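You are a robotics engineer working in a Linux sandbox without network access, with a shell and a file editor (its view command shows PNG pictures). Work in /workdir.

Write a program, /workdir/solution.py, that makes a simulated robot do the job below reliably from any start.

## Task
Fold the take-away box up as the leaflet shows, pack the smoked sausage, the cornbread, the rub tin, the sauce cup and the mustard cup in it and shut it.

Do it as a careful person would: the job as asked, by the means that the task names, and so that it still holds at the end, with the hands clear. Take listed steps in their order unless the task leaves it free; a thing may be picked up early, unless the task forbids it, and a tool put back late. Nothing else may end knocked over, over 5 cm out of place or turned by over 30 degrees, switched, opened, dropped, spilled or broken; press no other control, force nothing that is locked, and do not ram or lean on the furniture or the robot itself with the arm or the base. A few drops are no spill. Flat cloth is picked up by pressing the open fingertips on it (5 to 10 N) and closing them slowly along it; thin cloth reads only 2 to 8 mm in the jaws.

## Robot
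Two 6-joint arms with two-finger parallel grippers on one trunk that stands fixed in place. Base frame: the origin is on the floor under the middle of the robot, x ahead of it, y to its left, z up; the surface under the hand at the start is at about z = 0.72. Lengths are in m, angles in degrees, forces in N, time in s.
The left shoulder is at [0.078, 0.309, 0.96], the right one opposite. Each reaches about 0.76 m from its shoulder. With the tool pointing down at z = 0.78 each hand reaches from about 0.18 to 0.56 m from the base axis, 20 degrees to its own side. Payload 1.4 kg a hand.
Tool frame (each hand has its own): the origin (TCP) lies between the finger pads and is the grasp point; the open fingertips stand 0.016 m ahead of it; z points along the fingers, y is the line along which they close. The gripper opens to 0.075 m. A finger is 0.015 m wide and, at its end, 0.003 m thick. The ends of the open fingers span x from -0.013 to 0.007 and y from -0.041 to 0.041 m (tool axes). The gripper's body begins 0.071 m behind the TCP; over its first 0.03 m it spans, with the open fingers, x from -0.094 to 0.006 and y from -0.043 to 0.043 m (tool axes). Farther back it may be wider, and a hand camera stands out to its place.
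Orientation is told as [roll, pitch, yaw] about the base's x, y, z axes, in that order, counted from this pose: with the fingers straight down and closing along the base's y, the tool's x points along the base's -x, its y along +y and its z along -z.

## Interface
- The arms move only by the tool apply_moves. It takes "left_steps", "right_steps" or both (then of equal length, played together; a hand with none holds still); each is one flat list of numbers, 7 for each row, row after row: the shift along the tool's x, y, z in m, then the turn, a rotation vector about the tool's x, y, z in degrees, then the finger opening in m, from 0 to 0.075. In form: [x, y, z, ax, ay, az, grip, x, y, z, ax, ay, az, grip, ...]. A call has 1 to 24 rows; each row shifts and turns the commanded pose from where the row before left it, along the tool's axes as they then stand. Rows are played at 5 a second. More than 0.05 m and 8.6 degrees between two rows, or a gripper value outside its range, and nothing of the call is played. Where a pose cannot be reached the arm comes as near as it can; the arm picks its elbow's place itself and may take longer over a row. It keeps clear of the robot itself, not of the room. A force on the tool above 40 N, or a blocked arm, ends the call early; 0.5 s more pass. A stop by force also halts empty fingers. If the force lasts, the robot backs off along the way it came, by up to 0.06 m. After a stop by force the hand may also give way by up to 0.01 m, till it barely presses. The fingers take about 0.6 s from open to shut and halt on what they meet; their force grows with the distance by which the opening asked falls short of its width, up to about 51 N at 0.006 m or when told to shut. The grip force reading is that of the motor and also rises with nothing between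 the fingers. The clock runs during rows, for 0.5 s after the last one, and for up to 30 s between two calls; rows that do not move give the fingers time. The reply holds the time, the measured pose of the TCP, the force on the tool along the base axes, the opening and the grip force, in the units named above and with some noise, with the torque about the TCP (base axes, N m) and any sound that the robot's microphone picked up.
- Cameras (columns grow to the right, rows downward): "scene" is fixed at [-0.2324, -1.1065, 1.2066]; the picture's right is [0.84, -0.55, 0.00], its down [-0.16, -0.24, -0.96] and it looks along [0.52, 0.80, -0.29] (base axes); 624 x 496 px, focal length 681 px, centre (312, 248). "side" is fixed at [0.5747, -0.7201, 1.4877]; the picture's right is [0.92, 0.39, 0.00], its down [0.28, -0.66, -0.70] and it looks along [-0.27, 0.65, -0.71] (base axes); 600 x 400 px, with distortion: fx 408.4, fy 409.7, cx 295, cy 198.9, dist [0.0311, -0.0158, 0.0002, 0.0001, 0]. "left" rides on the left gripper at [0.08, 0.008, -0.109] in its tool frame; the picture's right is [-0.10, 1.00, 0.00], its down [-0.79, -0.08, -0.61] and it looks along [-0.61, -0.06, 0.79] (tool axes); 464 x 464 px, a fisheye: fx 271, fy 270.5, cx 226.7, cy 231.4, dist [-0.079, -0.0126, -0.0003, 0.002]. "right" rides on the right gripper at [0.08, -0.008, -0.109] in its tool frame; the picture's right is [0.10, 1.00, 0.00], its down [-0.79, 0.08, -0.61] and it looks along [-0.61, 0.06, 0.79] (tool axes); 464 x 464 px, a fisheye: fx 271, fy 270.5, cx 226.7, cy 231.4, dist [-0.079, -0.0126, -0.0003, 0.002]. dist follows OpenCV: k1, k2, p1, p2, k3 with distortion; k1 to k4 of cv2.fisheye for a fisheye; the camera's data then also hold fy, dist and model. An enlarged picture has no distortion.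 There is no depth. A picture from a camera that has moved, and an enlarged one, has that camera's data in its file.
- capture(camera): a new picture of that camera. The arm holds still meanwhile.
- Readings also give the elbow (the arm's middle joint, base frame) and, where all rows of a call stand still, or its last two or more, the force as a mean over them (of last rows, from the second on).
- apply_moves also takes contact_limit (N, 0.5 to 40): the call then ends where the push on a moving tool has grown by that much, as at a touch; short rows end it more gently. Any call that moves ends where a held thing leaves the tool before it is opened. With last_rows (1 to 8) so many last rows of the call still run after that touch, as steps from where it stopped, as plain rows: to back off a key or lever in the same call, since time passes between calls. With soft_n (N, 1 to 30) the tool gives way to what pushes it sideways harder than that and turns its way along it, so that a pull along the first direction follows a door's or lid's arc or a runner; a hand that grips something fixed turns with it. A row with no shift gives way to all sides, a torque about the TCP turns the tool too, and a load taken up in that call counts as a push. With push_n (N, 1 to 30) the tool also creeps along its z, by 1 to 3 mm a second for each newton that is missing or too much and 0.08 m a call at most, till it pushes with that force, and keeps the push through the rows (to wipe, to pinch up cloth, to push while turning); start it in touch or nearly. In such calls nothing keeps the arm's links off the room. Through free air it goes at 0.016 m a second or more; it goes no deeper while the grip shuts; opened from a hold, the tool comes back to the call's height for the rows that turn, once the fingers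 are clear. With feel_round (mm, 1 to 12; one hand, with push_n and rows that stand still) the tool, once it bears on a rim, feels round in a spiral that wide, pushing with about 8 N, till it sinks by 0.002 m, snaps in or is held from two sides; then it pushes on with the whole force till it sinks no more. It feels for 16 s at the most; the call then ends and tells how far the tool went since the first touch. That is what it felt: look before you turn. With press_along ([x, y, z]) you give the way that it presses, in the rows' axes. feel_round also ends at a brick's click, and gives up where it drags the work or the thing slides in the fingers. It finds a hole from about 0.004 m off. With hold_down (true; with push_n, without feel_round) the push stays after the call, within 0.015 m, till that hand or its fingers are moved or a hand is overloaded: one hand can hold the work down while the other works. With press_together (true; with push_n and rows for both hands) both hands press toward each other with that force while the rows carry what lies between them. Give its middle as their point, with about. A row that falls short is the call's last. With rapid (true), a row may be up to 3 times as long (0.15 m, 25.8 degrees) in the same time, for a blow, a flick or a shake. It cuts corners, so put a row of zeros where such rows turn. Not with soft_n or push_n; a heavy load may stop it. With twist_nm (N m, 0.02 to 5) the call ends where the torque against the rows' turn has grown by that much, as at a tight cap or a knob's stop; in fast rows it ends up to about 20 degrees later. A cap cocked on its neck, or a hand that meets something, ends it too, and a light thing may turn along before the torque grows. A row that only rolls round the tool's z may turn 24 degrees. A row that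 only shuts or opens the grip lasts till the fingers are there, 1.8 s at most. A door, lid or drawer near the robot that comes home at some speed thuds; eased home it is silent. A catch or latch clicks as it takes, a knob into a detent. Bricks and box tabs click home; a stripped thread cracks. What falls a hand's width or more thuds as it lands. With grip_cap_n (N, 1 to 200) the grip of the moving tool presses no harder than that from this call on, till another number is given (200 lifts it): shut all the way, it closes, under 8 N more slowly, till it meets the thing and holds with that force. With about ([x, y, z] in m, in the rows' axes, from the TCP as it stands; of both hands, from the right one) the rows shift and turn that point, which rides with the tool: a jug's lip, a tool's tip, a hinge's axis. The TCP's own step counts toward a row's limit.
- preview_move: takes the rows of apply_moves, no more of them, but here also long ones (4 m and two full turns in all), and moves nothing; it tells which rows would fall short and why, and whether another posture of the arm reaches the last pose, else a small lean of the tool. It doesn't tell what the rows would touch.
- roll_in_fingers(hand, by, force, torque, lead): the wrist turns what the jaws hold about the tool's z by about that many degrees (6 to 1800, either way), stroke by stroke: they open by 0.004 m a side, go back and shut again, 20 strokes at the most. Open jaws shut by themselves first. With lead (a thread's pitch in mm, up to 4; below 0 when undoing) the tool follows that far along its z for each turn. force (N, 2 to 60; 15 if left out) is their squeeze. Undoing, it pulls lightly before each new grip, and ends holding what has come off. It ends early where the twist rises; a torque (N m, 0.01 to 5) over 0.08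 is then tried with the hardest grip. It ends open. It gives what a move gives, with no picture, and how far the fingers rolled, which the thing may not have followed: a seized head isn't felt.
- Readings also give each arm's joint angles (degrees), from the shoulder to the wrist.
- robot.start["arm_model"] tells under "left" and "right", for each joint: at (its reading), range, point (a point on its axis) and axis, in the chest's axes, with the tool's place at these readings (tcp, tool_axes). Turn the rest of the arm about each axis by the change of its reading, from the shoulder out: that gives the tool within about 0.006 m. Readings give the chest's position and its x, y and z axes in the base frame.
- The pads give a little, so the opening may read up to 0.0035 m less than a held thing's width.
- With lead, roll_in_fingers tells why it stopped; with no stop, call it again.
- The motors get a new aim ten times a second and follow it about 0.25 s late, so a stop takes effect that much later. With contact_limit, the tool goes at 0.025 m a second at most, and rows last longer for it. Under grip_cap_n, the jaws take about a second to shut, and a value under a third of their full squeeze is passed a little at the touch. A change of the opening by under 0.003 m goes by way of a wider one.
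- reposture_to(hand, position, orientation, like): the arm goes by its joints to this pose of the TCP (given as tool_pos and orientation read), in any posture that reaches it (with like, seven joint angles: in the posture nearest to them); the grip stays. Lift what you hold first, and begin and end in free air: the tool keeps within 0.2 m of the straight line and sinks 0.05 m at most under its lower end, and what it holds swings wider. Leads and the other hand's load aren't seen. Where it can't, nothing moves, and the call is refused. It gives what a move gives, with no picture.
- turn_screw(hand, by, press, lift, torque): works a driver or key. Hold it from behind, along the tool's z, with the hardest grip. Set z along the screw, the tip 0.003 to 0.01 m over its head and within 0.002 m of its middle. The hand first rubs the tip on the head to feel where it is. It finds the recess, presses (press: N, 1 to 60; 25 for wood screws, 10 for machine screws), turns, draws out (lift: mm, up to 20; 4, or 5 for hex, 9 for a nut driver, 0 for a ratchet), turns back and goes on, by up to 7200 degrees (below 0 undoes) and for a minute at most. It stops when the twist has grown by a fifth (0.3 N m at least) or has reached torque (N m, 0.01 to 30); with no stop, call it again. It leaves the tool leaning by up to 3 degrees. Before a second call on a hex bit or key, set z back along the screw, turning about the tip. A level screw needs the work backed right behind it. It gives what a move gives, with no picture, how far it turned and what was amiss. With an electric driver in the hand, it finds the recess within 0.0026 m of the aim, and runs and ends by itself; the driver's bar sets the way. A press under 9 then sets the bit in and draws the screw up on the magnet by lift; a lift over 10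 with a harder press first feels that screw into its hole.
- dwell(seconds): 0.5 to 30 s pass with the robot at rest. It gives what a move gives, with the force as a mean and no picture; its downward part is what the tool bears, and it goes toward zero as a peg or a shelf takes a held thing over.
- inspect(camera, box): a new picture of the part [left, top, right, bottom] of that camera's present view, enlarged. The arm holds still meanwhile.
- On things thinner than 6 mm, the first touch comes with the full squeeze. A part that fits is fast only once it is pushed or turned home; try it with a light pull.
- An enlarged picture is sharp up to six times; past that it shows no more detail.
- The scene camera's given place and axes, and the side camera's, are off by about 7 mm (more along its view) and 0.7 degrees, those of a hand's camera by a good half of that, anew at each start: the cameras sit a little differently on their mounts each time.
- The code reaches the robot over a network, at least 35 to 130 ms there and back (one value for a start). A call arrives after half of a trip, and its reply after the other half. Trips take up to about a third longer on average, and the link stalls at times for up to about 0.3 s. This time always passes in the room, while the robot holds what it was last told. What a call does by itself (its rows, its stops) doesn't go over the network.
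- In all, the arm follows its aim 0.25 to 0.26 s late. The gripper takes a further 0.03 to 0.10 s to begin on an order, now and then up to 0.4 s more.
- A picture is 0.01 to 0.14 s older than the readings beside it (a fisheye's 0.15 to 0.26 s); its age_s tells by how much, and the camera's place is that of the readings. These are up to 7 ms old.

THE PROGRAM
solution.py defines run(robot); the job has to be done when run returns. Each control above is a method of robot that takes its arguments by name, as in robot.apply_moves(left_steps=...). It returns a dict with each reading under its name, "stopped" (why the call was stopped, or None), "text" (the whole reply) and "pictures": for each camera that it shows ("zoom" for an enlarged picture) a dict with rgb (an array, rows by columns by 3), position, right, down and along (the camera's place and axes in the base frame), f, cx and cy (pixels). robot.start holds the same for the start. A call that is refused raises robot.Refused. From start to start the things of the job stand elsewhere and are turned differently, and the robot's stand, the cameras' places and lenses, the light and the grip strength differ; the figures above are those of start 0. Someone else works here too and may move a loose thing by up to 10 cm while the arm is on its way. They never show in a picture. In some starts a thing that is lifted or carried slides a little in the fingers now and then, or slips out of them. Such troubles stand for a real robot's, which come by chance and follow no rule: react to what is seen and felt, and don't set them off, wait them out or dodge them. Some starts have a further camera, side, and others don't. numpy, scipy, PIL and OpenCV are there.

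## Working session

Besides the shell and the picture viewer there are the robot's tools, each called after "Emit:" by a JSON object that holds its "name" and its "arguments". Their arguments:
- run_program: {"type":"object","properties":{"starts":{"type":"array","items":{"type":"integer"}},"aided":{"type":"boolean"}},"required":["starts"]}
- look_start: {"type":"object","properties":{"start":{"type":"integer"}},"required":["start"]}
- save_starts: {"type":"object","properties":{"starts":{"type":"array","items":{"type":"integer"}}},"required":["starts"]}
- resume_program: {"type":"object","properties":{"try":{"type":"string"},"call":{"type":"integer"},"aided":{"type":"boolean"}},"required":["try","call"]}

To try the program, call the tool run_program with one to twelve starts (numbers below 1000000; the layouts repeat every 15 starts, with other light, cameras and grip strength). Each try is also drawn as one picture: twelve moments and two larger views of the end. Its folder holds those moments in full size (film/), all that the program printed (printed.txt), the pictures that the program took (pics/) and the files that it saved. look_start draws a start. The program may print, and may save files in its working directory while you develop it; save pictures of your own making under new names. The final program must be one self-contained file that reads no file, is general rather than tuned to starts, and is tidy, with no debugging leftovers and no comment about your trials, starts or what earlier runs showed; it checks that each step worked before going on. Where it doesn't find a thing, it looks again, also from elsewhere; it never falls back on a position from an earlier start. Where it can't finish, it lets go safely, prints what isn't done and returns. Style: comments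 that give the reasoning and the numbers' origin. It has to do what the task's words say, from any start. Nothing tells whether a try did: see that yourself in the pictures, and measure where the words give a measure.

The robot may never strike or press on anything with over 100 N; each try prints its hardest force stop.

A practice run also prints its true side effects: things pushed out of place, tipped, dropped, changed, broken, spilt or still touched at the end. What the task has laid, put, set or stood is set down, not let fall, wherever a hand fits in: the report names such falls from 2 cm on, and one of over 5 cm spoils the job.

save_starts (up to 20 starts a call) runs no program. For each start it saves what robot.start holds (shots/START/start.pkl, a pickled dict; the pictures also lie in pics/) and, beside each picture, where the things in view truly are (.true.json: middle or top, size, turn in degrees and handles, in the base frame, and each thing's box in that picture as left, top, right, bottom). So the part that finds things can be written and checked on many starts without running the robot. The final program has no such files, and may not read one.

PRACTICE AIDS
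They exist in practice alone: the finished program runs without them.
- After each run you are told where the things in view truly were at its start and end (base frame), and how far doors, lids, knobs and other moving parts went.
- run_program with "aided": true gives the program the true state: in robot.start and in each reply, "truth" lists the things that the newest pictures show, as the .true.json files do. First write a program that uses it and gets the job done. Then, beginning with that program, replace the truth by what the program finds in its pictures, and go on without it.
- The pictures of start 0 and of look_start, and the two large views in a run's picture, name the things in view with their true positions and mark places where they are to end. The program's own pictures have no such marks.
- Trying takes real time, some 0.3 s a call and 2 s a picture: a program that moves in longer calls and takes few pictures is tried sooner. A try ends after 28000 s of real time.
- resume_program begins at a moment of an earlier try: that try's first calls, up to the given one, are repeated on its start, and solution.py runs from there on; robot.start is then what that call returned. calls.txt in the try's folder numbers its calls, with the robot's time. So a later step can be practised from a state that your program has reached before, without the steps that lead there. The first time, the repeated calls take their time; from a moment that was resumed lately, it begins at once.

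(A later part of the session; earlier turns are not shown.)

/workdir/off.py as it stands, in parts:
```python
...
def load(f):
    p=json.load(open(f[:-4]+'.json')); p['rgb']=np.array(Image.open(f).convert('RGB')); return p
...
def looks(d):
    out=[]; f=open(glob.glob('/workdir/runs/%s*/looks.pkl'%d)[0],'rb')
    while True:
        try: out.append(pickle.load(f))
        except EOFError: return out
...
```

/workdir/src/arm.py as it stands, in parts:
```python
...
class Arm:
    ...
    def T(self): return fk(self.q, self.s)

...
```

```bash
cd /workdir; grep -n -A70 '== locking' runs/083_start19/log.txt | cut -c1-170 | head -90; echo; grep -A40 '== packing' runs/083_start10/log.txt | cut -c1-200; tail -12 runs/083_start10/log.txt | cut -c1-200
```

```text
118:== locking the front wall 15:25:04 cpu 233
119-PLAN front 1.1 ['l', 'r']
120-358 t703 ready l -1,-209,7 e -1,0,3 F -0,-0,0 w0 g40 r 48,88,3/28,16,3 e 7,-7,0 F -2,-1,20 w75 g0 |  
121-359 t705 curl 1 l -8,-157,73 e -8,12,10 F 1,-0,-2 w0 g40 |  
122-360 t706 curl 2 l 1,-106,99 e 1,16,8 F -0,-1,-2 w0 g40 |  
123-361 t708 curl 3 l -1,-70,99 e -1,13,8 F 3,-2,-0 w0 g40 |  
124-362 t709 curl 4 l -1,-44,89 e -1,12,6 F 2,-1,0 w0 g40 |  
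125-370 t723 measure front 0 (2 views) |  
126-381 t743 measure top 24 (4 views) !top 24/4 |  
127-PLAN front 1.3 ['l', 'r']
128-392 t767 ready l 2,-202,9 e 2,-0,2 F 1,0,1 w0 g40 r 7,91,3/8,16,3 e 7,-6,0 F -0,-0,22 w75 g0 |  
129-393 t768 curl 1 l -6,-154,50 e -6,11,8 F -0,-0,-1 w0 g40 | top=3 
130-394 t770 curl 2 l -2,-119,76 e -2,13,5 F 1,0,-0 w0 g40 |  
131-395 t771 curl 3 l 1,-90,84 e 1,12,4 F 2,-1,-0 w0 g40 |  
132-396 t772 curl 4 l -0,-66,82 e -0,12,5 F 3,-2,0 w0 g40 |  
133-404 t786 measure front 0 (2 views) |  
134-415 t806 measure top 24 (4 views) !top 24/3 |  
135-PLAN front 1.3 ['l', 'r']
136-424 t823 ready l 2,-200,9 e 2,1,2 F 1,-2,2 w0 g40 r 6,90,4/7,15,4 e 7,-7,1 F 0,-1,22 w75 g0 | top=2 
137-425 t825 curl 1 l -2,-150,52 e -2,15,9 F 1,1,-1 w0 g40 | top=3 
138-426 t826 curl 2 l -0,-118,78 e -0,14,6 F 0,-0,-0 w0 g40 |  
139-427 t828 curl 3 l 4,-90,84 e 4,12,4 F 2,-1,1 w0 g40 |  
140-428 t829 curl 4 l -2,-65,84 e -2,13,6 F 4,-2,1 w0 g40 |  
141-435 t840 measure front 0 (2 views) |  
142-447 t862 measure top 24 (4 views) !top 24/3 |  
143-PLAN front 1.1 ['l', 'r']
144-457 t877 ready l 1,-201,9 e 1,1,2 F -1,-0,1 w0 g40 r 7,93,4/8,18,4 e 5,-5,1 F 1,0,21 w75 g0 |  
145-458 t879 curl 1 l -9,-150,54 e -9,15,12 F -0,0,-2 w0 g40 |  
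146-459 t880 curl 2 l -4,-116,80 e -4,16,10 F 0,0,-1 w0 g40 |  
147-460 t882 curl 3 l -2,-89,88 e -2,14,9 F 2,-0,-0 w0 g40 |  
148-461 t883 curl 4 l -0,-67,84 e -0,11,6 F 2,-1,0 w0 g40 |  
149-469 t898 measure front 0 (2 views) |  
150-479 t916 measure top 24 (4 views) !top 24/3 |  
151-PLAN front 1.3 ['l', 'r']
152-488 t931 ready l -1,-208,9 e -1,-0,3 F -1,-0,1 w0 g40 r -7,30,5/19,44,5 e 6,2,2 F -1,2,21 w30 g0 |  
153-489 t932 curl 1 l -9,-160,49 e -9,13,7 F -0,1,-1 w0 g40 | inner=4 top=5 
154-490 t934 curl 2 l -6,-118,79 e -6,15,5 F 1,1,-2 w0 g40 |  
155-491 t935 curl 3 l -4,-87,90 e -4,15,8 F 2,-2,-1 w0 g41 |  
156-492 t936 curl 4 l -1,-64,85 e -1,14,5 F 2,-2,0 w0 g41 |  
157-508 t969 measure front 0 (4 views) |  
158-519 t989 measure top 24 (4 views) !top 24/5 |  
159-PLAN front 1.3 ['l', 'r']
160-530 t1008 ready l 2,-208,8 e 2,-0,2 F 1,1,-0 w0 g40 r 27,95,6/47,22,5 e 7,-2,2 F 4,2,26 w75 g0 |  | dB -2,-1 0
161-531 t1010 curl 1 l -2,-184,48 e -2,-14,7 F -2,-7,1 w0 g40 | inner=18 top=21 front=9 
162-532 t1011 curl 2 l -1,-131,73 e -1,1,2 F 0,-3,-2 w0 g40 | top=68 front=18 
163-533 t1012 curl 3 l 0,-87,86 e 0,15,7 F 3,-2,0 w0 g40 | front=4 inner=4 top=32 
164-534 t1014 curl 4 l 0,-66,82 e 0,13,5 F 3,-2,0 w0 g40 |  
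165-550 t1047 measure front 8 (4 views) |  
166-561 t1065 measure top 49 (4 views) !top 49/32 |  
167-PLAN front 1.2 ['l', 'r']
168-572 t1086 ready l -0,-185,23 e -0,-0,2 F -1,-0,1 w0 g40 r 6,95,4/6,20,3 e 5,-3,0 F 1,1,22 w75 g0 | inner=3 top=19 front=-0 
169-573 t1088 curl 1 l -10,-130,54 e -10,18,16 F 1,0,-2 w0 g41 | top=24 front=4 
170-TROUBLE the front wall does not follow the finger
171-587 t1112 measure front 0 (3 views) |  
172-601 t1138 measure top 38 (4 views) !top 38/24 |  
173-604 t1141 measure inner 0 (1 views) !top 37/24 |  
174-PLAN front 1.1 ['l', 'r']
175-615 t1159 ready l -3,-207,8 e -3,-0,2 F 0,0,1 w0 g40 r 8,82,4/61,29,4 e 5,-4,1 F 1,-0,21 w75 g0 |  
176-616 t1161 curl 1 l -4,-158,46 e -4,10,4 F -2,-2,-1 w0 g40 | inner=11 top=53 front=15 
177-617 t1162 curl 2 l -1,-127,70 e -1,4,-0 F -1,-3,-0 w0 g40 | inner=12 top=58 front=37 
178-618 t1163 curl 3 l 1,-99,84 e 1,3,5 F 3,-3,-0 w0 g40 | inner=14 top=66 front=49 frontE-=85 
179-619 t1164 curl 4 l 1,-74,82 e 1,4,5 F 2,-3,2 w0 g40 | front=66 frontE-=87 frontE+=85 
180-  look 631 l s6 n45 0.52 [ 3.  1. -0.] [ 0.2 -0.3  0.1]
181-635 t1201 measure front 23 (4 views) !front 23/35 | inner=7 frontE-=83 top=35 front=35 frontE+=82 side-=87 | dB 0,3 0
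182-646 t1224 measure top 52 (4 views) !top 52/35 !front 24/35 |  
183-PLAN front 1.2 ['l', 'r']
184-657 t1242 ready l 1,-165,67 e 1,1,0 F -1,0,1 w0 g40 r 4,92,3/5,18,3 e 4,-4,-0 F 2,-2,21 w75 g0 |  
185-658 t1244 curl 1 l -3,-92,82/-3,-121,75 e -3,6,4 F 2,-3,2 w30 g0 | inner=9 top=50 front=69 frontE+=86 frontE-=87 
186-659 t1246 curl 2 l -3,-61,75/-3,-113,61 e -3,8,2 F 2,-3,3 w54 g0 | top=56 inner=11 front=87 frontE+=92 frontE-=89 
187-660 t1247 curl 3 l -2,-49,63/-2,-113,45 e -2,10,-0 F 0,-0,5 w66 g1 | top=70 inner=15 front=90 frontE+=96 frontE-=92 side+=86 
188-661 t1248 curl 4 l -3,-52,42/-3,-116,26 e -3,7,-5 F 2,0,5 w67 g1 | top=97 front=88 inner=17 frontE+=90 frontE-=90 side+=90 

== packing the goods 15:34:55 cpu 190
PLAN shut 0.8 ['r', 'l']
PACK smoked sausage 1.2 inf
598 t1207 touch l 54,-264,9/47,-315,9 e 6,-1,-0 F 1,0,9 w52 g0 | back=31 
602 t1214 gripped smoked sausage l 41,-277,17/39,-299,17 e -5,0,2 F 0,-1,-0 w22 g14 |  
611 t1227 down l -0,70,12/-0,48,12 e 2,-2,4 F -0,-0,4 w22 g14 |  
614 t1231 packed smoked sausage True [ 1. 58.  2.] |  
PACK rub tin 0.4 inf
TROUBLE the rub tin does not stay in view
PACK mustard cup 1.1 inf
652 t1293 gripped mustard cup r 2,558,20/-28,529,20 e -0,2,3 F 0,-1,3 w42 g14 |  
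661 t1309 down r -60,23,15/-23,2,15 e -1,-1,4 F 0,0,1 w42 g14 |  
664 t1313 packed mustard cup True [-39.  18.   2.] |  
PACK cornbread 0.2 inf
671 t1324 gripped cornbread l -52,-275,15/-98,-274,16 e -2,-2,1 F -0,-0,2 w46 g10 |  
680 t1339 down l 62,-39,14/15,-38,13 e 1,-1,5 F 1,-1,4 w46 g10 |  
683 t1342 packed cornbread True [ 37. -34.   2.] |  
PACK sauce cup 1.1 inf
694 t1361 gripped sauce cup r 63,490,17/28,466,17 e 0,-1,-0 F 0,-1,3 w42 g14 |  
703 t1377 down r -58,-32,14/-22,-52,14 e 0,-2,3 F 1,0,1 w42 g13 |  
706 t1380 packed sauce cup True [-41. -40.   2.] |  
PACK rub tin 15.8 4.0
714 t1401 gripped rub tin r -59,626,25/-87,587,25 e -3,3,7 F -1,-0,2 w48 g13 |  
720 t1410 down r -45,410,16/-53,363,16 e -3,1,7 F 3,-1,3 w48 g13 |  
  look 723 r s15 n21 0.81 [1. 0. 0.] [ 0.   0.1 -0. ]
723 t1413 packed rub tin False [-33. 384.   2.] |  
PACK rub tin 0.4 inf
730 t1425 gripped rub tin r -46,408,10/-35,362,10 e -1,0,1 F 2,-1,2 w48 g14 |  
738 t1437 down r 17,7,13/62,24,13 e 0,1,5 F 0,0,5 w48 g13 |  
744 t1444 packed rub tin True [39. 15.  2.] |  
748 t1447 done |  
MARK p9 748
== shutting the lid 15:39:50 cpu 205
PLAN shut 0.7 ['r', 'l']
755 t1467 felt l -2,-85,45 e -2,-1,-0 F 1,-2,4 w11 g13 |  
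760 t1475 pinned l 1,-83,57 e 1,-2,-4 F -1,-1,16 w8 g0 |  
765 t1484 115>113 r 0,39,175 e 0,-0,3 F 3,2,0 w0 g44 l -0,-84,57 e -0,-3,-3 F -0,-0,15 w8 g0 | lid=24 
767 t1488 148>148 r -1,-16,123 e -1,-6,3 F 0,0,2 w0 g44 l 0,-84,57 e -0,-3,-3 F -1,-0,15 w8 g0 | lid=59 
769 t1491 148>148 r -0,-16,122 e -0,-6,2 F -0,-0,3 w0 g44 l 1,-80,57 e 1,-1,-1 F 1,-4,14 w8 g0 | flap=99 
771 t1495 165>165 r 0,-25,87 e 0,-1,-1 F 1,1,3 w0 g44 l 1,-81,56 e 1,-1,-2 F 1,-3,15 w8 g0 | flap=105 lid=79 
773 t1497 168>169 r 1,-26,80 e 1,-1,-3 F -1,2,6 w0 g43 l 1,-81,56 e 1,-1,-2 F 1,-5,15 w8 g0 | flap=104 lid=84 
769 t1491 148>148 r -0,-16,122 e -0,-6,2 F -0,-0,3 w0 g44 l 1,-80,57 e 1,-1,-1 F 1,-4,14 w8 g0 | flap=99 
771 t1495 165>165 r 0,-25,87 e 0,-1,-1 F 1,1,3 w0 g44 l 1,-81,56 e 1,-1,-2 F 1,-3,15 w8 g0 | flap=105 lid=79 
773 t1497 168>169 r 1,-26,80 e 1,-1,-3 F -1,2,6 w0 g43 l 1,-81,56 e 1,-1,-2 F 1,-5,15 w8 g0 | flap=104 lid=84 
776 t1502 180>180 r 5,-29,56 e 5,-0,-2 F 0,1,4 w0 g44 l -1,-131,151 e -1,-2,1 F -1,0,-1 w8 g0 | lid=93 flap=87 
779 t1514 eased r 0,-30,151 e 0,-1,-7 F -1,-0,-2 w0 g43 |  
  look 783 l s7 n39 0.56 [-2. -1.  1.] [ 0.2  0.1 -0.2]
783 t1521 lid look 7 0.56 [] |  
786 t1525 lid look 25 0.73 [] |  
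787 t1525 done |  
MARK p10 787
793 t1534 end | backE+=91 
wall 15:41:32
```

View /workdir/runs/083_start10/film.png

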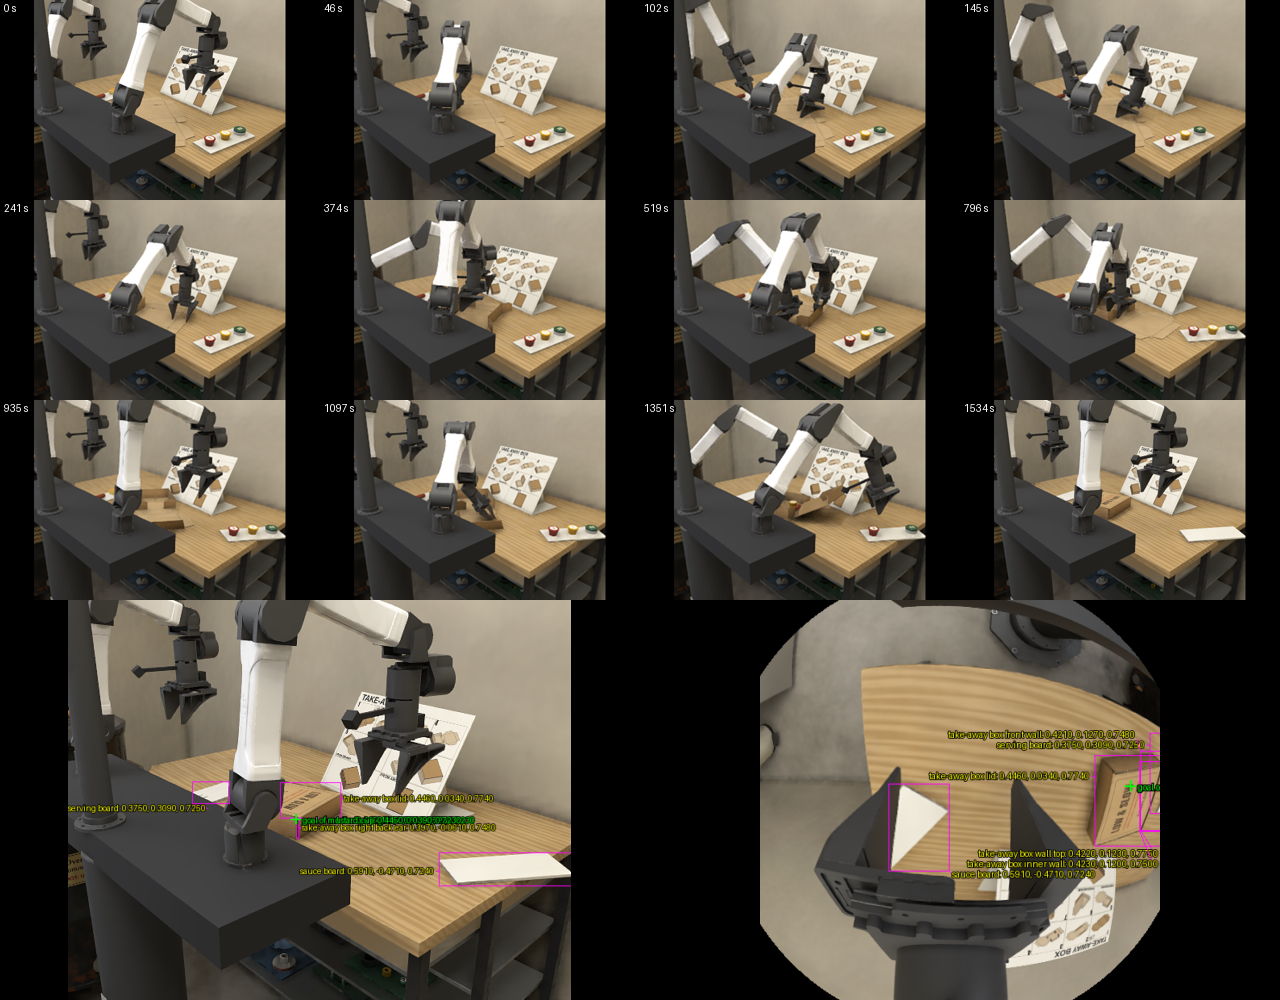

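```bash
cd /workdir; awk '/ t5[1-9][0-9] /{f=1} f{print} / t8[0-9][0-9] /{exit}' runs/083_start10/log.txt | grep -v 'curl\|cap ' | cut -c1-190; python3 - <<'E'
import pickle,numpy as np
f=open('runs/083_start10/looks.pkl','rb'); last=None
while True:
    try: d=pickle.load(f)
    except EOFError: break
    t=d['truth'].get('sauce board'); b=d['truth'].get('box')
    if t:
        c=(round(t['centre'][0],2),round(t['centre'][1],2),t.get('yaw'))
        if c!=last: print(d['n'],c,t.get('size'),b['centre'],b['yaw'])
        last=c
E
```

```text
262 t519 tucked r -104,-69,38/-82,-67,43 e 1,-11,5 F 0,-3,-1 w23 g0 | frontE-=155 side-=89 
267 t528 measure front ear- 87 (1 views) | frontE-=88 side-=88 
PLAN back ear+ 2.9 ['l', 'r']
276 t546 ready l 140,117,33/100,116,35 e -1,-0,0 F -0,-1,1 w40 g0 r -2,-155,1/17,-83,1 e 8,1,-2 F -1,-0,17 w75 g0 |  
277 t551 twisted l 71,71,38 e 1,1,1 F -1,-0,2 w2 g57 | backE+=113 side+=87 | dB 2,0 0
SHORT out of reach, approached as far as the arm can: row 12 (row 12: the arm would meet the other arm; short by 0.012 m and 1.0 degrees)
SHORT out of reach, approached as far as the arm can: row 1 (row 1: the arm would meet the other arm; short by 0.025 m and 0.0 degrees)
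TROUBLE a move fell short (row 1: the arm would meet the other arm; short by 0.025 m and 0.0 degrees)
287 t568 measure side+ 87 (1 views) | backE+=57 
294 t582 measure back ear+ 58 (2 views) |  
PLAN back ear+ 2.6 ['l', 'r']
305 t602 tucked l 87,76,48/104,83,46 e 0,25,11 F -1,4,4 w19 g1 | backE+=160 side+=92 
310 t611 measure back ear+ 94 (1 views) | backE+=94 side+=88 
311 t611 done |  
MARK p3 311
== lifting the inner wall 15:21:14 cpu 108
PLAN edge 212.5 ['l']
PLACE 3.4 [0.422 0.01 ] -172.0
323 t646 slid r 83,57,35 e -1,0,-2 F 1,-0,-2 w2 g58 |  | dB 58,-43 76
326 t649 measure floor 0 (1 views) |  
PLAN edge 3.6 ['l']
PLACE 3.7 [0.425 0.016] -171.0
334 t674 closed l 2,-137,5/3,-201,2 e 3,0,-1 F 1,-1,10 w65 g5 |  | dB 1,-2 0
335 t680 shut P19-26 lean-24 l 8,-141,1/8,-203,-1 e 5,-3,-4 F -0,1,21 w62 g8 |  
336 t684 rolled l 6,-138,-0/6,-191,29 e 3,1,-5 F 2,1,28 w60 g6 | inner=16 top=20 
345 t701 measure inner 11 (2 views) !top 0/6 !inner 11/2 | top=6 inner=2 
346 t701 done |  
MARK p4 346
== locking the front wall 15:23:28 cpu 133
PLAN front 1.5 ['l', 'r']
357 t719 ready l 2,-211,5 e 2,-1,1 F 0,-0,1 w0 g43 r -5,73,3/10,47,3 e 3,0,-0 F 3,1,22 w30 g0 |  
372 t743 measure front 47 (3 views) | inner=5 top=14 frontE-=88 front=49 | dB 1,2 0
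383 t763 measure top 26 (4 views) !top 26/14 |  
PLAN front 1.1 ['l', 'r']
394 t781 ready l 1,-174,73 e 1,-1,1 F -0,-1,1 w0 g44 r 42,90,1/24,17,0 e 3,-6,-2 F -2,-2,19 w75 g0 |  
401 t792 closing l 1,-66,15/0,-90,14 e 1,7,4 F 2,-3,1 w24 g15 | inner=64 front=89 top=96 
5 (0.47, -0.42, -99.0) [0.1, 0.25, 0.008] [0.432, -0.004, 0.721] 148.0
454 (0.59, -0.47, -124.0) [0.1, 0.25, 0.008] [0.522, 0.066, 0.722] 147.0
```

```bash
cd /workdir; cat src/plan.py; sed -n '/def map_table/,/^def /p' src/see.py; grep -n "def \|^class" src/see.py src/cam.py src/box.py src/goods.py src/kin.py
```

```text
# ---------------------------------------------------------------- choosing postures

# The arm as balls: link (see frames), centre, radius, and which finger the ball rides on.
BALLS = np.array(
    [[4, x, f * y, z, r, f] for x, y, z, r in ((0, .002, .011, .005), (-.002, .003, .001, .007), (0, .005, -.01, .007), (-.014, .005, -.011, .007),
                                              (0, .006, -.023, .008), (-.025, .006, -.023, .008),
                                              (-.003, .01, -.04, .011), (-.045, .01, -.04, .011), (-.007, .013, -.055, .014),
                                              (-.045, .013, -.057, .014), (-.082, .013, -.056, .014)) for f in (1, -1)]
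    + [[4, x, y, -.081, .018, 0] for x in (-.08, -.044, -.008) for y in (-.043, 0, .043)]
    + [[4, .088, 0, -.115, .018, 0], [4, .055, 0, -.11, .009, 0], [4, .025, 0, -.11, .01, 0],
       [3, 0, 0, .045, .032, 0], [3, 0, 0, 0, .03, 0], [2, -.035, 0, .068, .03, 0], [2, -.068, 0, .068, .034, 0], [2, 0, 0, 0, .046, 0],
       [1, 0, 0, .19, .031, 0], [1, 0, 0, .13, .034, 0], [1, -.012, 0, .07, .042, 0], [1, 0, 0, 0, .052, 0]])
RADII = BALLS[:, 4]
FINGERTIPS = 4
TABLE = 0.72
TRUNK = (pose([0, 0, 0.835]), np.array([0.162, 0.45, 0.035]))


def balls(q, s, width):
    F = np.stack(frames(q, s), -3)[..., BALLS[:, 0].astype(int), :, :]
    return apply(F, BALLS[:, 1:4] + np.multiply.outer(np.multiply.outer(width, BALLS[:, 5]), [0, 0.5, 0]))


def clearance(X, cuboids):
    """Each point's distance from the nearest of the cuboids."""
    best = np.full(X.shape[:-1], 1.0)
    for T, half in cuboids:
        d = np.abs((X - T[:3, 3]) @ T[:3, :3]) - half
        best = np.minimum(best, norm(np.maximum(d, 0)) + np.minimum(d.max(-1), 0))
    return best


def gaps(C, cuboids):
    return clearance(C, cuboids) - RADII


def body_gap(C):
    column = norm(np.stack([C[..., 0] - 0.06, np.abs(C[..., 1]) - 0.3, np.maximum(C[..., 2] - 0.99, 0)], -1)) - 0.07 - RADII
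    return np.minimum(gaps(C, [TRUNK]), column)[..., :-4].min(-1)


def arm_gap(C, D):
    C, D = np.float32(C), np.float32(D)
    d2 = (C * C).sum(-1)[..., :, None] + (D * D).sum(-1)[..., None, :] - 2 * C @ np.swapaxes(D, -1, -2)
    return (np.sqrt(np.maximum(d2, 0)) - np.float32(RADII[:, None] + RADII)).min((-1, -2))


def short(gap, least, ample):
    """Cost of a clearance: nothing when ample, 1 at the least that will do, steeply more below."""
    u = np.maximum((ample - gap) / (ample - least), 0)
    return u * u + 20 * np.maximum(u - 1, 0)


def attitudes(leans=(0, 12, 24, 36, 48), step=15):
    """Tool orientations: every spin about the fingers, leaning by these angles from straight down toward every side."""
    tilts = [rv(rad(lean) * np.array([np.cos(a), np.sin(a), 0])) for lean in leans
             for a in np.linspace(0, 2 * np.pi, min(16, 1 + int(lean * 0.6)), endpoint=False)]
    return (np.array(tilts)[:, None] @ RZ(np.arange(0, 360, step)) @ DOWN).reshape(-1, 3, 3)


def tip_at(p, R, at=TIP):
    return pose(p - mul(R, at), R)


class Plan:
    """One arm's way through some poses T (box frame), with the arm's balls C at each, and its cost."""

    def __init__(self, arm, T, q, C, cost, index, grip):
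        self.arm, self.T, self.q, self.C, self.cost, self.index, self.grip = arm, T, q, C, cost, index, grip


def options(arm, T, width, cost=0.0, card=(), fixed=(), keep=40, frame=np.eye(4), pushes=None):
    """The best of the candidate ways T (way, step, 4, 4) for this arm. card holds the box's slabs at each step; the
    fingertips may touch those, and the table. fixed are things to keep well clear of."""
    q, room = ik(T, arm.s)
    room = room.min(1)
    index = np.flatnonzero((room > rad(2.5)) & (np.abs(np.diff(q, axis=1)).max((1, 2), initial=0) < 1.2))
    q = q[index]
    C = balls(q, arm.s, width)
    cost = np.broadcast_to(cost, len(T))[index] + short(room[index], rad(3), rad(14)) + short(body_gap(C).min(1), 0.018, 0.04)
    cost += short((C[..., 2] - RADII - TABLE)[..., FINGERTIPS:].min((1, 2)), 0.003, 0.01)
    cost += short(gaps(C, fixed).min((1, 2)), 0.008, 0.03)
    if len(card):
        near = np.min([gaps(C[:, i], cuboids) for i, cuboids in enumerate(card)], 0)
        cost += short(near[:, FINGERTIPS:FINGERTIPS + 4].min(1), -0.003, 0.004) + short(near[:, FINGERTIPS + 4:FINGERTIPS + 12].min(1), 0.002, 0.012)
        cost += short(near[:, FINGERTIPS + 12:].min(1), 0.008, 0.025)
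    plans = [Plan(arm, inv(frame) @ T[index[i]], q[i], C[i], cost[i], index[i], np.ravel(width)[0]) for i in np.argsort(cost)[:keep]]
    for plan in plans if pushes is not None else ():
        # Under a push the commanded arm lies beyond the real one. The robot keeps that one clear of itself too, and
        # calls the arm blocked when a joint is 10 degrees short of its command, or the tool 0.11 m.
        forces = np.broadcast_to(pushes, T.shape[:2] + (3,))[plan.index]
        bends = np.array([arm.bend(q, force, TIP) for q, force in zip(plan.q, forces)])
        driven = balls(plan.q + bends, arm.s, width)
        plan.C = np.r_[plan.C, driven]
        plan.cost += short(body_gap(driven).min(), 0.012, 0.03) + short(10 - np.degrees(np.abs(bends).max()), 0.7, 2.5)
        plan.cost += short(0.11 - norm(driven[:, 0] - plan.C[:len(driven), 0]).max(), 0.005, 0.025)
    return plans


def effort(plan):
    """A slight cost for getting there, so that an arm doesn't swing round for nothing, and one for a posture that has failed."""
    return 0.12 * np.abs(plan.q[0] - plan.arm.qd).max() + sum(np.abs(plan.q[1:2] - q).max(initial=0) < 0.15 and len(plan.q) > 1 for q in plan.arm.misses)


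def alone(plans):
    return min(((plan.cost + effort(plan), plan) for plan in plans), key=lambda best: best[0], default=(np.inf,))


def pair(first, second):
    """The cost, and the plan of the first list and the one of the second, whose arm stands still, that go best together."""
    best = (np.inf,)
    if first and second:
        D = np.array([b.C[-3::2] for b in second])
        costs = np.array([b.cost + effort(b) for b in second])
        for a in sorted(first, key=lambda plan: plan.cost):
            hope = np.flatnonzero(a.cost + effort(a) + costs < best[0])
            # The last pose is mostly the nearest, so it sorts out most pairs at little cost.
            for C, keep in ((a.C[-1:], 10), (a.C, 1)):
                total = a.cost + effort(a) + costs[hope] + short(arm_gap(C[:, None, None], D[hope]).min((0, 2)), 0.02, 0.05)
                hope = hope[np.argsort(total)[:keep]]
            if len(hope) and total.min() < best[0]:
                best = (total.min(), a, second[hope[0]])
    return best


def route(arm, goal, cuboids, others):
    """Joint angles to swing through to the goal, clear of the cuboids, the table and the other arm's balls; else None."""
    start, margin = arm.qd, 0.045 if arm.load else 0.015

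    def slack(q):
        C = balls(q, arm.s, arm.grip)
        return np.minimum.reduce([gaps(C, cuboids).min(-1) - margin, (C[..., 2] - RADII).min(-1) - TABLE - 0.02,
                                  body_gap(C) - 0.025, arm_gap(C, others) - 0.025])

    need = min(0, slack(np.array([start, goal])).min() - 0.002)
    t = np.linspace(0, 1, 22)[:, None]
    if slack(start + t * (goal - start)).min() >= need:
        return [goal]
    rng = np.random.default_rng(0)
    for spread in (0.15, 0.3, 0.55):
        via = start + rng.uniform(0.1, 0.9, (150, 1)) * (goal - start) + rng.normal(size=(150, 6)) * spread * [1, 0.7, 0.7, 1, 1, 1.5]
        via = np.clip(via, LIMITS[0] + 0.1, LIMITS[1] - 0.1)
        via = via[(slack(via) > 0) & (ik(fk(via, arm.s), arm.s)[1] > 0.05) & (np.abs(via[:, 4] - np.pi / 2) < 1.2)]
        for v in sorted(via, key=lambda v: norm(v - start) + norm(v - goal))[:50]:
            if slack(np.r_[start + t * (v - start), v + t * (goal - v)]).min() >= need:
                return [v, goal]
def map_table(views):
    """The leaflet and the two boards as cuboids, and for each cell of GRID how far inside the bare table it lies."""
    wood = white = 0
    for view in views:
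        bright = view.rgb.min(-1) > 0.8 * np.median(view.rgb[..., 0][view.warm > 0]) if view.warm.any() else False
        sheet = cv2.morphologyEx(np.uint8(bright & (view.pale > 0.8)), cv2.MORPH_CLOSE, np.ones((5, 5)))
        # What is printed on the leaflet or lies on a board belongs to it.
        for rim in cv2.findContours(sheet, cv2.RETR_EXTERNAL, cv2.CHAIN_APPROX_SIMPLE)[0]:
            if cv2.contourArea(rim) < 30000:
                cv2.fillPoly(sheet, [rim], 1)
        a, b = view.sample(GRID, view.warm * (1 - sheet), np.float32(sheet))
        wood, white = wood + a, white + b
    things = []
    evidence = np.clip(white - wood, -2, 2)
    # The leaflet, 0.42 m wide, leans back by 27 degrees from its foot and is 0.29 m long; the boards are 0.1 by 0.25 m.
    for low, high, yaws, lean, half in (((0, -.21), (.04, .21), range(-60, 101, 2), 27, (.05, .215, .145)),
                                        *[((-.05, -.12), (.05, .12), range(0, 180, 3), 0, (.052, .127, .018))] * 2):
        points = np.stack(np.meshgrid(*[np.arange(a - (0.0575 if lean else 0.0175), b + 0.02, CELL) for a, b in zip(low, high)]), -1).reshape(-1, 2)
        inside = ((points > low) & (points < high)).all(1)
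        weight = np.where(inside, 1.0, -0.7 * (points[:, 0] < 0.04 if lean else 1))
        score, place = max(best_places([evidence], points, lambda R: [weight], yaws), key=lambda f: f[0])
        if score > 0.3 * inside.sum():
            foot = box_pose(place)
            things.append((foot @ pose([0, 0, 0], RY(lean)) @ pose([half[0] * bool(lean), 0, half[2]]), np.array(half)))
            local = apply(inv(foot), GRID)
            covered = (local[..., 0] > -0.01) if lean else (np.abs(local[..., :2]) < np.add(high, 0.01)).all(-1)
            evidence = np.where(covered & (np.abs(local[..., 1]) < 0.21 + local[..., 0] * bool(lean)), 0, evidence).astype(np.float32)
    bare = cv2.morphologyEx(np.uint8(wood > 0.9), cv2.MORPH_OPEN, np.ones((7, 7)))
    return things, (cv2.distanceTransform(bare, cv2.DIST_L2, 5) - cv2.distanceTransform(1 - bare, cv2.DIST_L2, 5)) * CELL


def box_pose(b):
src/see.py:8:def lineage(name):
src/see.py:13:def outline():
src/see.py:33:def first_card(eye, X, places):
src/see.py:46:class Marks:
src/see.py:50:    def __init__(self, eye, angles, without=()):
src/see.py:88:def evidence(view, marks):
src/see.py:124:def best_fit(odds, J, mean, covariance, starts):
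src/see.py:151:class Match:
src/see.py:155:    def __init__(self, view, T, prior, angles, spreads, without=(), starts=400):
src/see.py:181:def best_places(maps, points, weights, yaws):
src/see.py:196:def spot_blank(view):
src/see.py:207:def map_table(views):
src/see.py:238:def box_pose(b):
src/see.py:242:class Sight:
src/see.py:245:    def __init__(self, arms):
src/see.py:250:    def joints(self, arm):
src/see.py:253:    def camera(self, arm, qs, x=None):
src/see.py:256:    def loosen(self, shift, degrees):
src/see.py:259:    def weigh(self, shot, angles, spreads, without=(), place=None):
src/cam.py:10:class View:
src/cam.py:13:    def __init__(self, picture, T):
src/cam.py:26:    def pix(self, X):
src/cam.py:32:    def ray(self, uv):
src/cam.py:39:    def hit(self, uv, z):
src/cam.py:43:    def sample(self, X, *images):
src/cam.py:48:def moved(T, d):
src/cam.py:52:def offset(T, U):
src/cam.py:56:def slope(f, x, h=1e-6):
src/cam.py:61:def pieces(a, b, length, trim=0.0):
src/cam.py:69:def align(view, middles, spans, across, respond, reaches, prior):
src/cam.py:83:        def miss(d):
src/cam.py:96:def find_mount(view, s, width):
src/cam.py:104:    def respond(X):
src/box.py:22:def unfold(angles):
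src/box.py:33:def slabs(B, angles, without=()):
src/goods.py:5:def oval(length, width, radius):
src/goods.py:12:class Good:
src/goods.py:15:    def __init__(self, colour, size, radius, slot, turn=0, crown=1.0, taper=1.0, label=False):
src/goods.py:19:    def cuboid(self, T):
src/goods.py:33:def colours(view):
src/goods.py:44:def sightings(view, name):
src/goods.py:74:def centroid(polygon):
src/kin.py:17:def turn(axis, a):
src/kin.py:29:def RX(deg): return turn(0, rad(deg))
src/kin.py:30:def RY(deg): return turn(1, rad(deg))
src/kin.py:31:def RZ(deg): return turn(2, rad(deg))
src/kin.py:32:def rv(v): return Rot.from_rotvec(v).as_matrix()
src/kin.py:33:def logm(R): return Rot.from_matrix(R).as_rotvec()
src/kin.py:34:def norm(v): return np.linalg.norm(v, axis=-1)
src/kin.py:35:def unit(v): return np.asarray(v, float) / norm(v)[..., None]
src/kin.py:36:def mul(R, v): return (R @ np.asarray(v, float)[..., None])[..., 0]
src/kin.py:37:def apply(T, p): return mul(T[..., :3, :3], p) + T[..., :3, 3]
src/kin.py:40:def pose(p, R=np.eye(3)):
src/kin.py:47:def inv(T):
src/kin.py:52:def between(A, B, t):
src/kin.py:57:def frames(q, s):
src/kin.py:72:def fk(q, s):
src/kin.py:76:def jacobian(q, s):
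src/kin.py:83:def ik(T, s):
```

```bash
cd /workdir; cat src/arm.py; tail -30 runs/083_start16/log.txt | cut -c1-220
```

```text
# ---------------------------------------------------------------- driving the arms

JOINTS = [0, 1, 3, 4, 5, 6]
PLAY = rad([0.42, 1.2, 0.9, 0.85, 0.9, 0.95])
SLACK = rad([0.22, 0.11, 0.0, 0.09, 0.19, 0.2])
BIAS = rad([0.0, -0.2, -0.1, 0.0, 0.0, 0.0])
STIFF = np.array([67, 67, 60, 11, 14, 8.5])
TIP = np.array([0.0, 0.0, 0.016])
OPEN = 0.075
UP = np.array([0.0, 0.0, 1.0])


class Trouble(Exception):
    """A step didn't work out."""


class Arm:
    """Plans in the joints' true angles and queues rows; Rig.run plays them."""

    def __init__(self, start, side):
        self.side, self.s = side, 1 if side == 'right' else -1
        self.off = np.zeros(6)
        self.qc = rad(start[side + '_joint angles'])[JOINTS]
        self.read(start)
        self.qd, self.dir = self.q.copy(), np.zeros(6)
        self.grip, self.push, self.at = OPEN, np.zeros(3), TIP
        self.rows, self.load, self.misses = [], False, []

    def read(self, reply):
        if self.side + '_joint angles' not in reply:
            return
        self.qr = rad(reply[self.side + '_joint angles'])[JOINTS]
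        self.qs = self.qr - SLACK * np.clip((self.qc - self.qr) / rad(0.4), -1, 1)
        self.width = reply[self.side + '_gripper_width']
        self.squeeze = reply[self.side + '_gripper_force']
        self.force = np.array(reply[self.side + '_ft_force'])

    @property
    def q(self): return self.qs + self.off

    @property
    def T(self): return fk(self.q, self.s)

    @property
    def aim(self): return fk(self.qd, self.s)

    def bend(self, q, push, at):
        """How far the soft joints must be driven past q to press with that force at the tool's point `at`."""
        return jacobian(q, self.s).T @ np.r_[push, np.cross(fk(q, self.s)[:3, :3] @ at, push)] / STIFF

    def most(self, q, push, at):
        """As much of a push as the arm can give: it counts as blocked with a joint 10 degrees short of its command,
        or the tool 0.11 m."""
        bend = self.bend(q, push, at)
        return push / max(1, np.abs(bend).max() / rad(8.5), norm(fk(q + bend, self.s)[:3, 3] - fk(q, self.s)[:3, 3]) / 0.095)

    def follow(self, path, grip=None, push=None, at=None):
        """Queues joint angles row by row; opening and push glide to their new values on the way. A loaded hand stays shut."""
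        n = len(path)
        grips = np.linspace(self.grip, self.grip if grip is None or self.load else grip, n + 1)[1:]
        pushes = np.linspace(self.push, self.push if push is None else push, n + 1)[1:]
        self.at = self.at if at is None else at
        for q, self.grip, self.push in zip(path, grips, pushes):
            self.dir = np.clip(self.dir + (q - self.qd) / rad(0.15), -1, 1)
            self.qd = q
            self.rows.append((q - self.off + BIAS + (PLAY + SLACK) * self.dir + self.bend(q, self.push, self.at), self.grip))
        return self

    def line(self, T, v=0.15, w=38, n=None, **more):
        A = self.aim
        n = n or int(5 * max(norm(T[:3, 3] - A[:3, 3]) / v, norm(logm(A[:3, :3].T @ T[:3, :3])) / rad(w))) + 1
        path, room = ik(between(A, T, np.arange(1, n + 1) / n), self.s)
        if room.min() < -0.03:
            raise Trouble('the %s arm cannot reach %s' % (self.side, T[:3, 3].round(3)))
        return self.follow(path, **more)

    def shift(self, d, **more):
        return self.line(pose(d) @ self.aim, **more)

    def stay(self, n=1, **more):
        return self.follow([self.qd] * n, **more)

    def swing(self, q, **more):
        F = fk(np.linspace(self.qd, q, 13), self.s)
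        turns = norm(logm(np.swapaxes(F[:-1, :3, :3], 1, 2) @ F[1:, :3, :3]))
        n = int(12 * max(norm(np.diff(F[:, :3, 3], axis=0)).max() / 0.044, turns.max() / rad(7.6))) + 1
        return self.follow(np.linspace(self.qd, q, n + 1)[1:], at=TIP, **more)


class Rig:
    def __init__(self, robot):
        self.robot, self.t, self.moved, self.adrift, self.clicks = robot, 0.0, 0.0, False, 0
        self.arms = self.left, self.right = Arm(robot.start, 'left'), Arm(robot.start, 'right')

    def other(self, arm):
        return self.left if arm is self.right else self.right

    def call(self, name, **arguments):
        reply = getattr(self.robot, name)(**arguments)
        self.t = reply.get('t', self.t)
        self.clicks += ''.join(re.findall(r'heard:.*', reply['text'])).count('click')
        if name in ('apply_moves', 'reposture_to'):
            self.moved = self.t
        for arm in self.arms:
            arm.read(reply)
        return reply

    def sync(self, arm, poses):
        """Rows are steps from the last command, so the command is first set to a known pose: the first that is granted."""
        for T in poses:
            q = ik(T, arm.s)[0]
            try:
                self.call('reposture_to', hand=arm.side, position=T[:3, 3].tolist(), like=np.insert(np.degrees(q), 2, 0).tolist(),
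                          orientation=Rot.from_matrix(T[:3, :3] @ DOWN).as_euler('xyz', degrees=True).tolist())
            except self.robot.Refused:
                log('refused', arm.side, T[:3, 3])
                continue
            arm.qc, arm.qd, arm.dir, arm.push, arm.rows = q, q + arm.off, np.zeros(6), np.zeros(3), []
            return
        raise Trouble('the %s arm finds no way to a first pose' % arm.side)

    def run(self, **options):
        """Plays the queued rows of both arms together."""
        queues = {arm: arm.rows for arm in self.arms if arm.rows}
        steps = {arm: [] for arm in queues}
        for arm in queues:
            arm.rows = []
        for i in range(max(map(len, queues.values()), default=0)):
            legs = {}
            for arm, rows in queues.items():
                q, grip = rows[min(i, len(rows) - 1)]
                last = steps[arm][-1][1] if steps[arm] else arm.qc
                q = np.clip(q, LIMITS[0] + 0.005, LIMITS[1] - 0.005)
                legs[arm] = fk(last, arm.s), fk(q, arm.s), q, grip
            # A row may go 0.05 m and 8.6 degrees (0.150 rad) at the most.
            k = 1 + int(max(max(norm(A[:3, 3] - B[:3, 3]) / 0.049, norm(logm(A[:3, :3].T @ B[:3, :3])) / 0.148)
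                            for A, B, _, _ in legs.values()))
            for arm, (A, B, q, grip) in legs.items():
                P = between(A, B, np.linspace(0, 1, k + 1))
                for j, D in enumerate(inv(P[:-1]) @ P[1:]):
                    row = np.r_[D[:3, 3], np.degrees(logm(D[:3, :3])), np.clip(grip, 0, OPEN)]
                    steps[arm].append((row, q if j == k - 1 else ik(P[j + 1], arm.s)[0]))
        done, total, missed = 0, max(map(len, steps.values()), default=0), 0.0
        while done < total:
            part = {arm: rows[done:done + 24] for arm, rows in steps.items()}
            for arm, rows in part.items():
                arm.qc = rows[-1][1]
            reply = self.call('apply_moves', **options, **{arm.side + '_steps': np.concatenate([r for r, _ in rows]).tolist()
                                                           for arm, rows in part.items()})
            if reply['stopped']:
                log('STOP', reply['stopped'][:90], [(a.side, np.degrees(a.qc - a.qr).round(1)) for a in steps])
                for arm in self.arms:
                    arm.qc, arm.qd, arm.push = arm.qr, arm.q, np.zeros(3)
                raise Trouble('a move was stopped: ' + reply['stopped'][:90])
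            lack = re.search(r'out of reach.*?row (\d+)(.*)', reply['text'])
            done += int(lack[1]) if lack else 24
            if lack:
                # The call ended with the row that fell short, so the command is that row's, or nearly; a little may be left out.
                log('SHORT', lack[0][:200])
                for arm, rows in steps.items():
                    arm.qc = rows[min(done, total) - 1][1]
                by = re.search(r'short by ([\d.]+) m and ([\d.]+) degrees', lack[2])
                missed += float(by[1]) + float(by[2]) / 500 + 0.001 if by else 1
                self.adrift = True
                if missed > 0.025:
                    raise Trouble('a move fell short' + lack[2][:90])

    def clamp(self, arm, cap=200):
        """Shuts the jaws where the hand stands, with at most that force, and waits till they have come to rest."""
        self.run()
        arm.grip = 0.0
        for _ in range(3):
            before = arm.width
            arm.rows += [(arm.qc, 0.0)] * 3
            self.run(grip_cap_n=cap)
            if arm.squeeze > min(0.6 * cap, 20) or abs(arm.width - before) < 0.001:
                break

    def rest(self):
        """The soft joints creep on for about half a second after a call, and a fisheye picture is a quarter second old."""
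        self.run()
        if self.t < self.moved + 0.75:
            self.call('dwell', seconds=0.8)

    def settle(self, *arms, tol=0.0012, tries=2):
        """Nudges each joint that friction has left short of its aim."""
        for arm in arms:
            arm.stay(2)
        self.run()
        for _ in range(tries):
            for arm in arms:
                if norm(arm.aim[:3, 3] - arm.T[:3, 3]) > tol:
                    way = np.sign(arm.qd - arm.q) * (np.abs(arm.qd - arm.q) > rad(0.08))
                    lead = np.maximum((arm.qc + arm.off - arm.q - BIAS) * way, 0.85 * PLAY + SLACK)
                    arm.rows += [(np.where(way, arm.qd - arm.off + BIAS + way * lead, arm.qc), arm.grip)] * 2
                    arm.dir = np.where(way, way, arm.dir)
            self.run()
364 t700 measure side+ 86 (1 views) !front ear- 92/63 |  
367 t704 measure back ear+ 87 (1 views) !front ear- 92/63 |  
PLAN back ear- 2.1 ['l', 'r']
SHORT out of reach, approached as far as the arm can: row 6 (row 6: the arm would meet the other arm; short by 0.026 m and 6.0 degrees)
TROUBLE a move fell short (row 6: the arm would meet the other arm; short by 0.026 m and 6.0 degrees)
378 t725 measure side- 87 (1 views) !front ear- 92/63 |  
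386 t744 measure back ear- 33 (2 views) !front ear- 90/63 |  
PLAN back ear- 2.1 ['l', 'r']
SHORT out of reach, approached as far as the arm can: row 13 (row 13: the arm would meet the other arm; short by 0.035 m and 4.0 degrees)
TROUBLE a move fell short (row 13: the arm would meet the other arm; short by 0.035 m and 4.0 degrees)
SHORT out of reach, approached as far as the arm can: row 5 (row 5: the arm would meet the other arm; short by 0.008 m and 0.0 degrees)
refused left [0.5093 0.0951 0.8897]
refused left [0.5093 0.0951 0.9047]
refused left [0.5093 0.0951 0.9247]
SHORT out of reach, approached as far as the arm can: row 4 (row 4: the arm would meet the other arm; short by 0.032 m and 7.0 degrees)
ct__.get('_shots',0); _measure(job,arm,name,unsure); sp=job.rig.robot; t={TN[k]:v['now'] for k,v in sp.fresh.items() if k in TN}
                                    ~~~~~~~~^^^^^^^^^^^^^^^^^^^^^
  File "solution.py", line 1135, in measure
    arm = self.vantage(name, eyes) if eyes or not arm else arm
          ~~~~~~~~~~~~^^^^^^^^^^^^
  File "solution.py", line 1109, in vantage
    self.bring(plan)
    ~~~~~~~~~~^^^^^^
  File "solution.py", line 1024, in bring
    rig.run()
    ~~~~~~~^^
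  File "solution.py", line 265, in run
    raise Trouble('a move fell short' + lack[2][:90])
<run_path>.Trouble: a move fell short (row 4: the arm would meet the other arm; short by 0.032 m and 7.0 degrees)
```

```bash
cd /workdir; cat place.py | head -40; python3 - <<'E'
import sys,os
os.chdir('/workdir/tmp')
sys.path.insert(0,'/workdir')
import pickle,numpy as np
np.set_printoptions(precision=3,suppress=True)
for p in ('p2','p3','p4'):
    n,d,arms,start,truth=pickle.load(open('/workdir/runs/083_start10/mark_%s.pkl'%p,'rb'))
    B=d['B']; print(p,B[:2,3],np.degrees(np.arctan2(B[1,0],B[0,0])))
print([(T[:3,3],np.degrees(np.arctan2(T[1,0],T[0,0])),h) for T,h in d['fixed']])
E
cat src/box.py
```

```text
# cost of plans vs. box placement (no obstacles). usage: from place import *
import os,pickle,time,sys,numpy as np
_st=pickle.load(open('/workdir/runs/037_start22/survey.pkl','rb'))[0]
os.chdir('/tmp'); _n=__name__; exec(open('/workdir/solution.py').read()); log=print
class _R: start=_st; Refused=KeyError
def make(x,y,yaw,**ang):
    j=Job(_R); j.B=pose([x,y,.72],RZ(yaw)); j.bare=np.ones(GRID.shape[:2]); j.angles.update(ang); j.goods={}
    for a in j.rig.arms: a.qd=j.home(a)
    return j
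def why(j,p,card=None):
    a=p.arm; C=p.C[:len(p.q)]; T=fk(p.q,a.s)
    return '%s c%.1f room%.0f body%.0f tab%.0f z%s x%s'%(a.side[0],p.cost,np.degrees(ik(T,a.s)[1].min()),body_gap(C).min()*1e3,(C[...,2]-RADII-TABLE)[:,4:].min()*1e3,T[-1,:3,2].round(1),T[-1,:3,0].round(1))
SIDES={'side+':90,'side-':90}
EARS_={**SIDES,**{e+s:82 for e in('front ear','back ear') for s in'+-'}}
FRONT={**EARS_,'front':90,'top':90,'inner':90,'front ear+':90,'front ear-':90}
ALL={**FRONT,'flap':95,'wing+':82,'wing-':82}
def marked(f,**ang):
    global RESUME; RESUME=f; j=restore(_R)[0]; j.angles.update(ang); return j
p2 [ 0.405 -0.06 ] 113.0430978894701
p3 [ 0.405 -0.061] 112.34745979165228
p4 [0.424 0.013] -171.84885191383802
[(array([ 0.745, -0.037,  0.826]), np.float64(-6.000000000000001), array([0.05 , 0.215, 0.145])), (array([ 0.45 , -0.42 ,  0.738]), np.float64(81.0), array([0.052, 0.127, 0.018])), (array([0.355, 0.31 , 0.738]), np.float64(99.0), array([0.052, 0.127, 0.018]))]


# ---------------------------------------------------------------- the box

# Box frame: origin on the table under the floor's middle, y toward the lid, x across. Panels are given as they
# lie in the flat blank: parent, a point on the crease, the way the panel extends from it, and its outline.
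CARD = 0.003
PANELS = {'floor': (None, None, None, [(-.1015, -.089), (.1015, -.089), (.1015, .089), (-.1015, .089)])}
for name, parent, y0, y1, w0, w1 in (('front', 'floor', -.089, -.142, .102, .102), ('top', 'front', -.142, -.149, .0985, .0985),
                                     ('inner', 'top', -.149, -.1997, .0985, .096), ('back', 'floor', .089, .142, .102, .102),
                                     ('lid', 'back', .142, .310, .097, .097), ('flap', 'lid', .310, .356, .095, .082)):
    PANELS[name] = (parent, (0, y0), (0, np.sign(y0)), [(-w0, y0), (w0, y0), (w1, y1), (-w1, y1)])
for x, tag in ((1, '+'), (-1, '-')):
    PANELS['side' + tag] = ('floor', (.1015 * x, 0), (x, 0), np.multiply([(.1015, -.0857), (.1545, -.0857), (.1545, .0857), (.1015, .0857)], (x, 1)))
    for y, end in ((-1, 'front ear'), (1, 'back ear')):
        PANELS[end + tag] = ('side' + tag, (.129 * x, .0857 * y), (0, y),
                             np.multiply([(.105, .0857), (.153, .0857), (.153, .126), (.141, .1455), (.105, .1455)], (x, y)))
    PANELS['wing' + tag] = ('lid', (.097 * x, .242), (x, 0), np.multiply(
        [(.097, .149), (.108, .152), (.122, .164), (.134, .18), (.142, .198), (.142, .286), (.097, .304)], (x, 1)))


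def unfold(angles):
    """For each panel, the transform from its place in the flat blank to its place at these crease angles (degrees)."""
    T = {'floor': np.eye(4)}
    for name, (parent, point, out, _) in PANELS.items():
        if parent:
            p = np.array([*point, CARD / 2])
            R = rv(rad(angles.get(name, 0)) * np.array([out[1], -out[0], 0.0]))
            T[name] = T[parent] @ pose(p - R @ p, R)
    return T


def slabs(B, angles, without=()):
    """The panels as (pose, half size) of cuboids in the base frame."""
    out = []
    for name, T in unfold(angles).items():
        if name not in without:
            low, high = np.min(PANELS[name][3], 0), np.max(PANELS[name][3], 0)
            out.append((B @ T @ pose([*(low + high) / 2, CARD / 2]), np.array([*(high - low) / 2, CARD / 2])))
    return out
```

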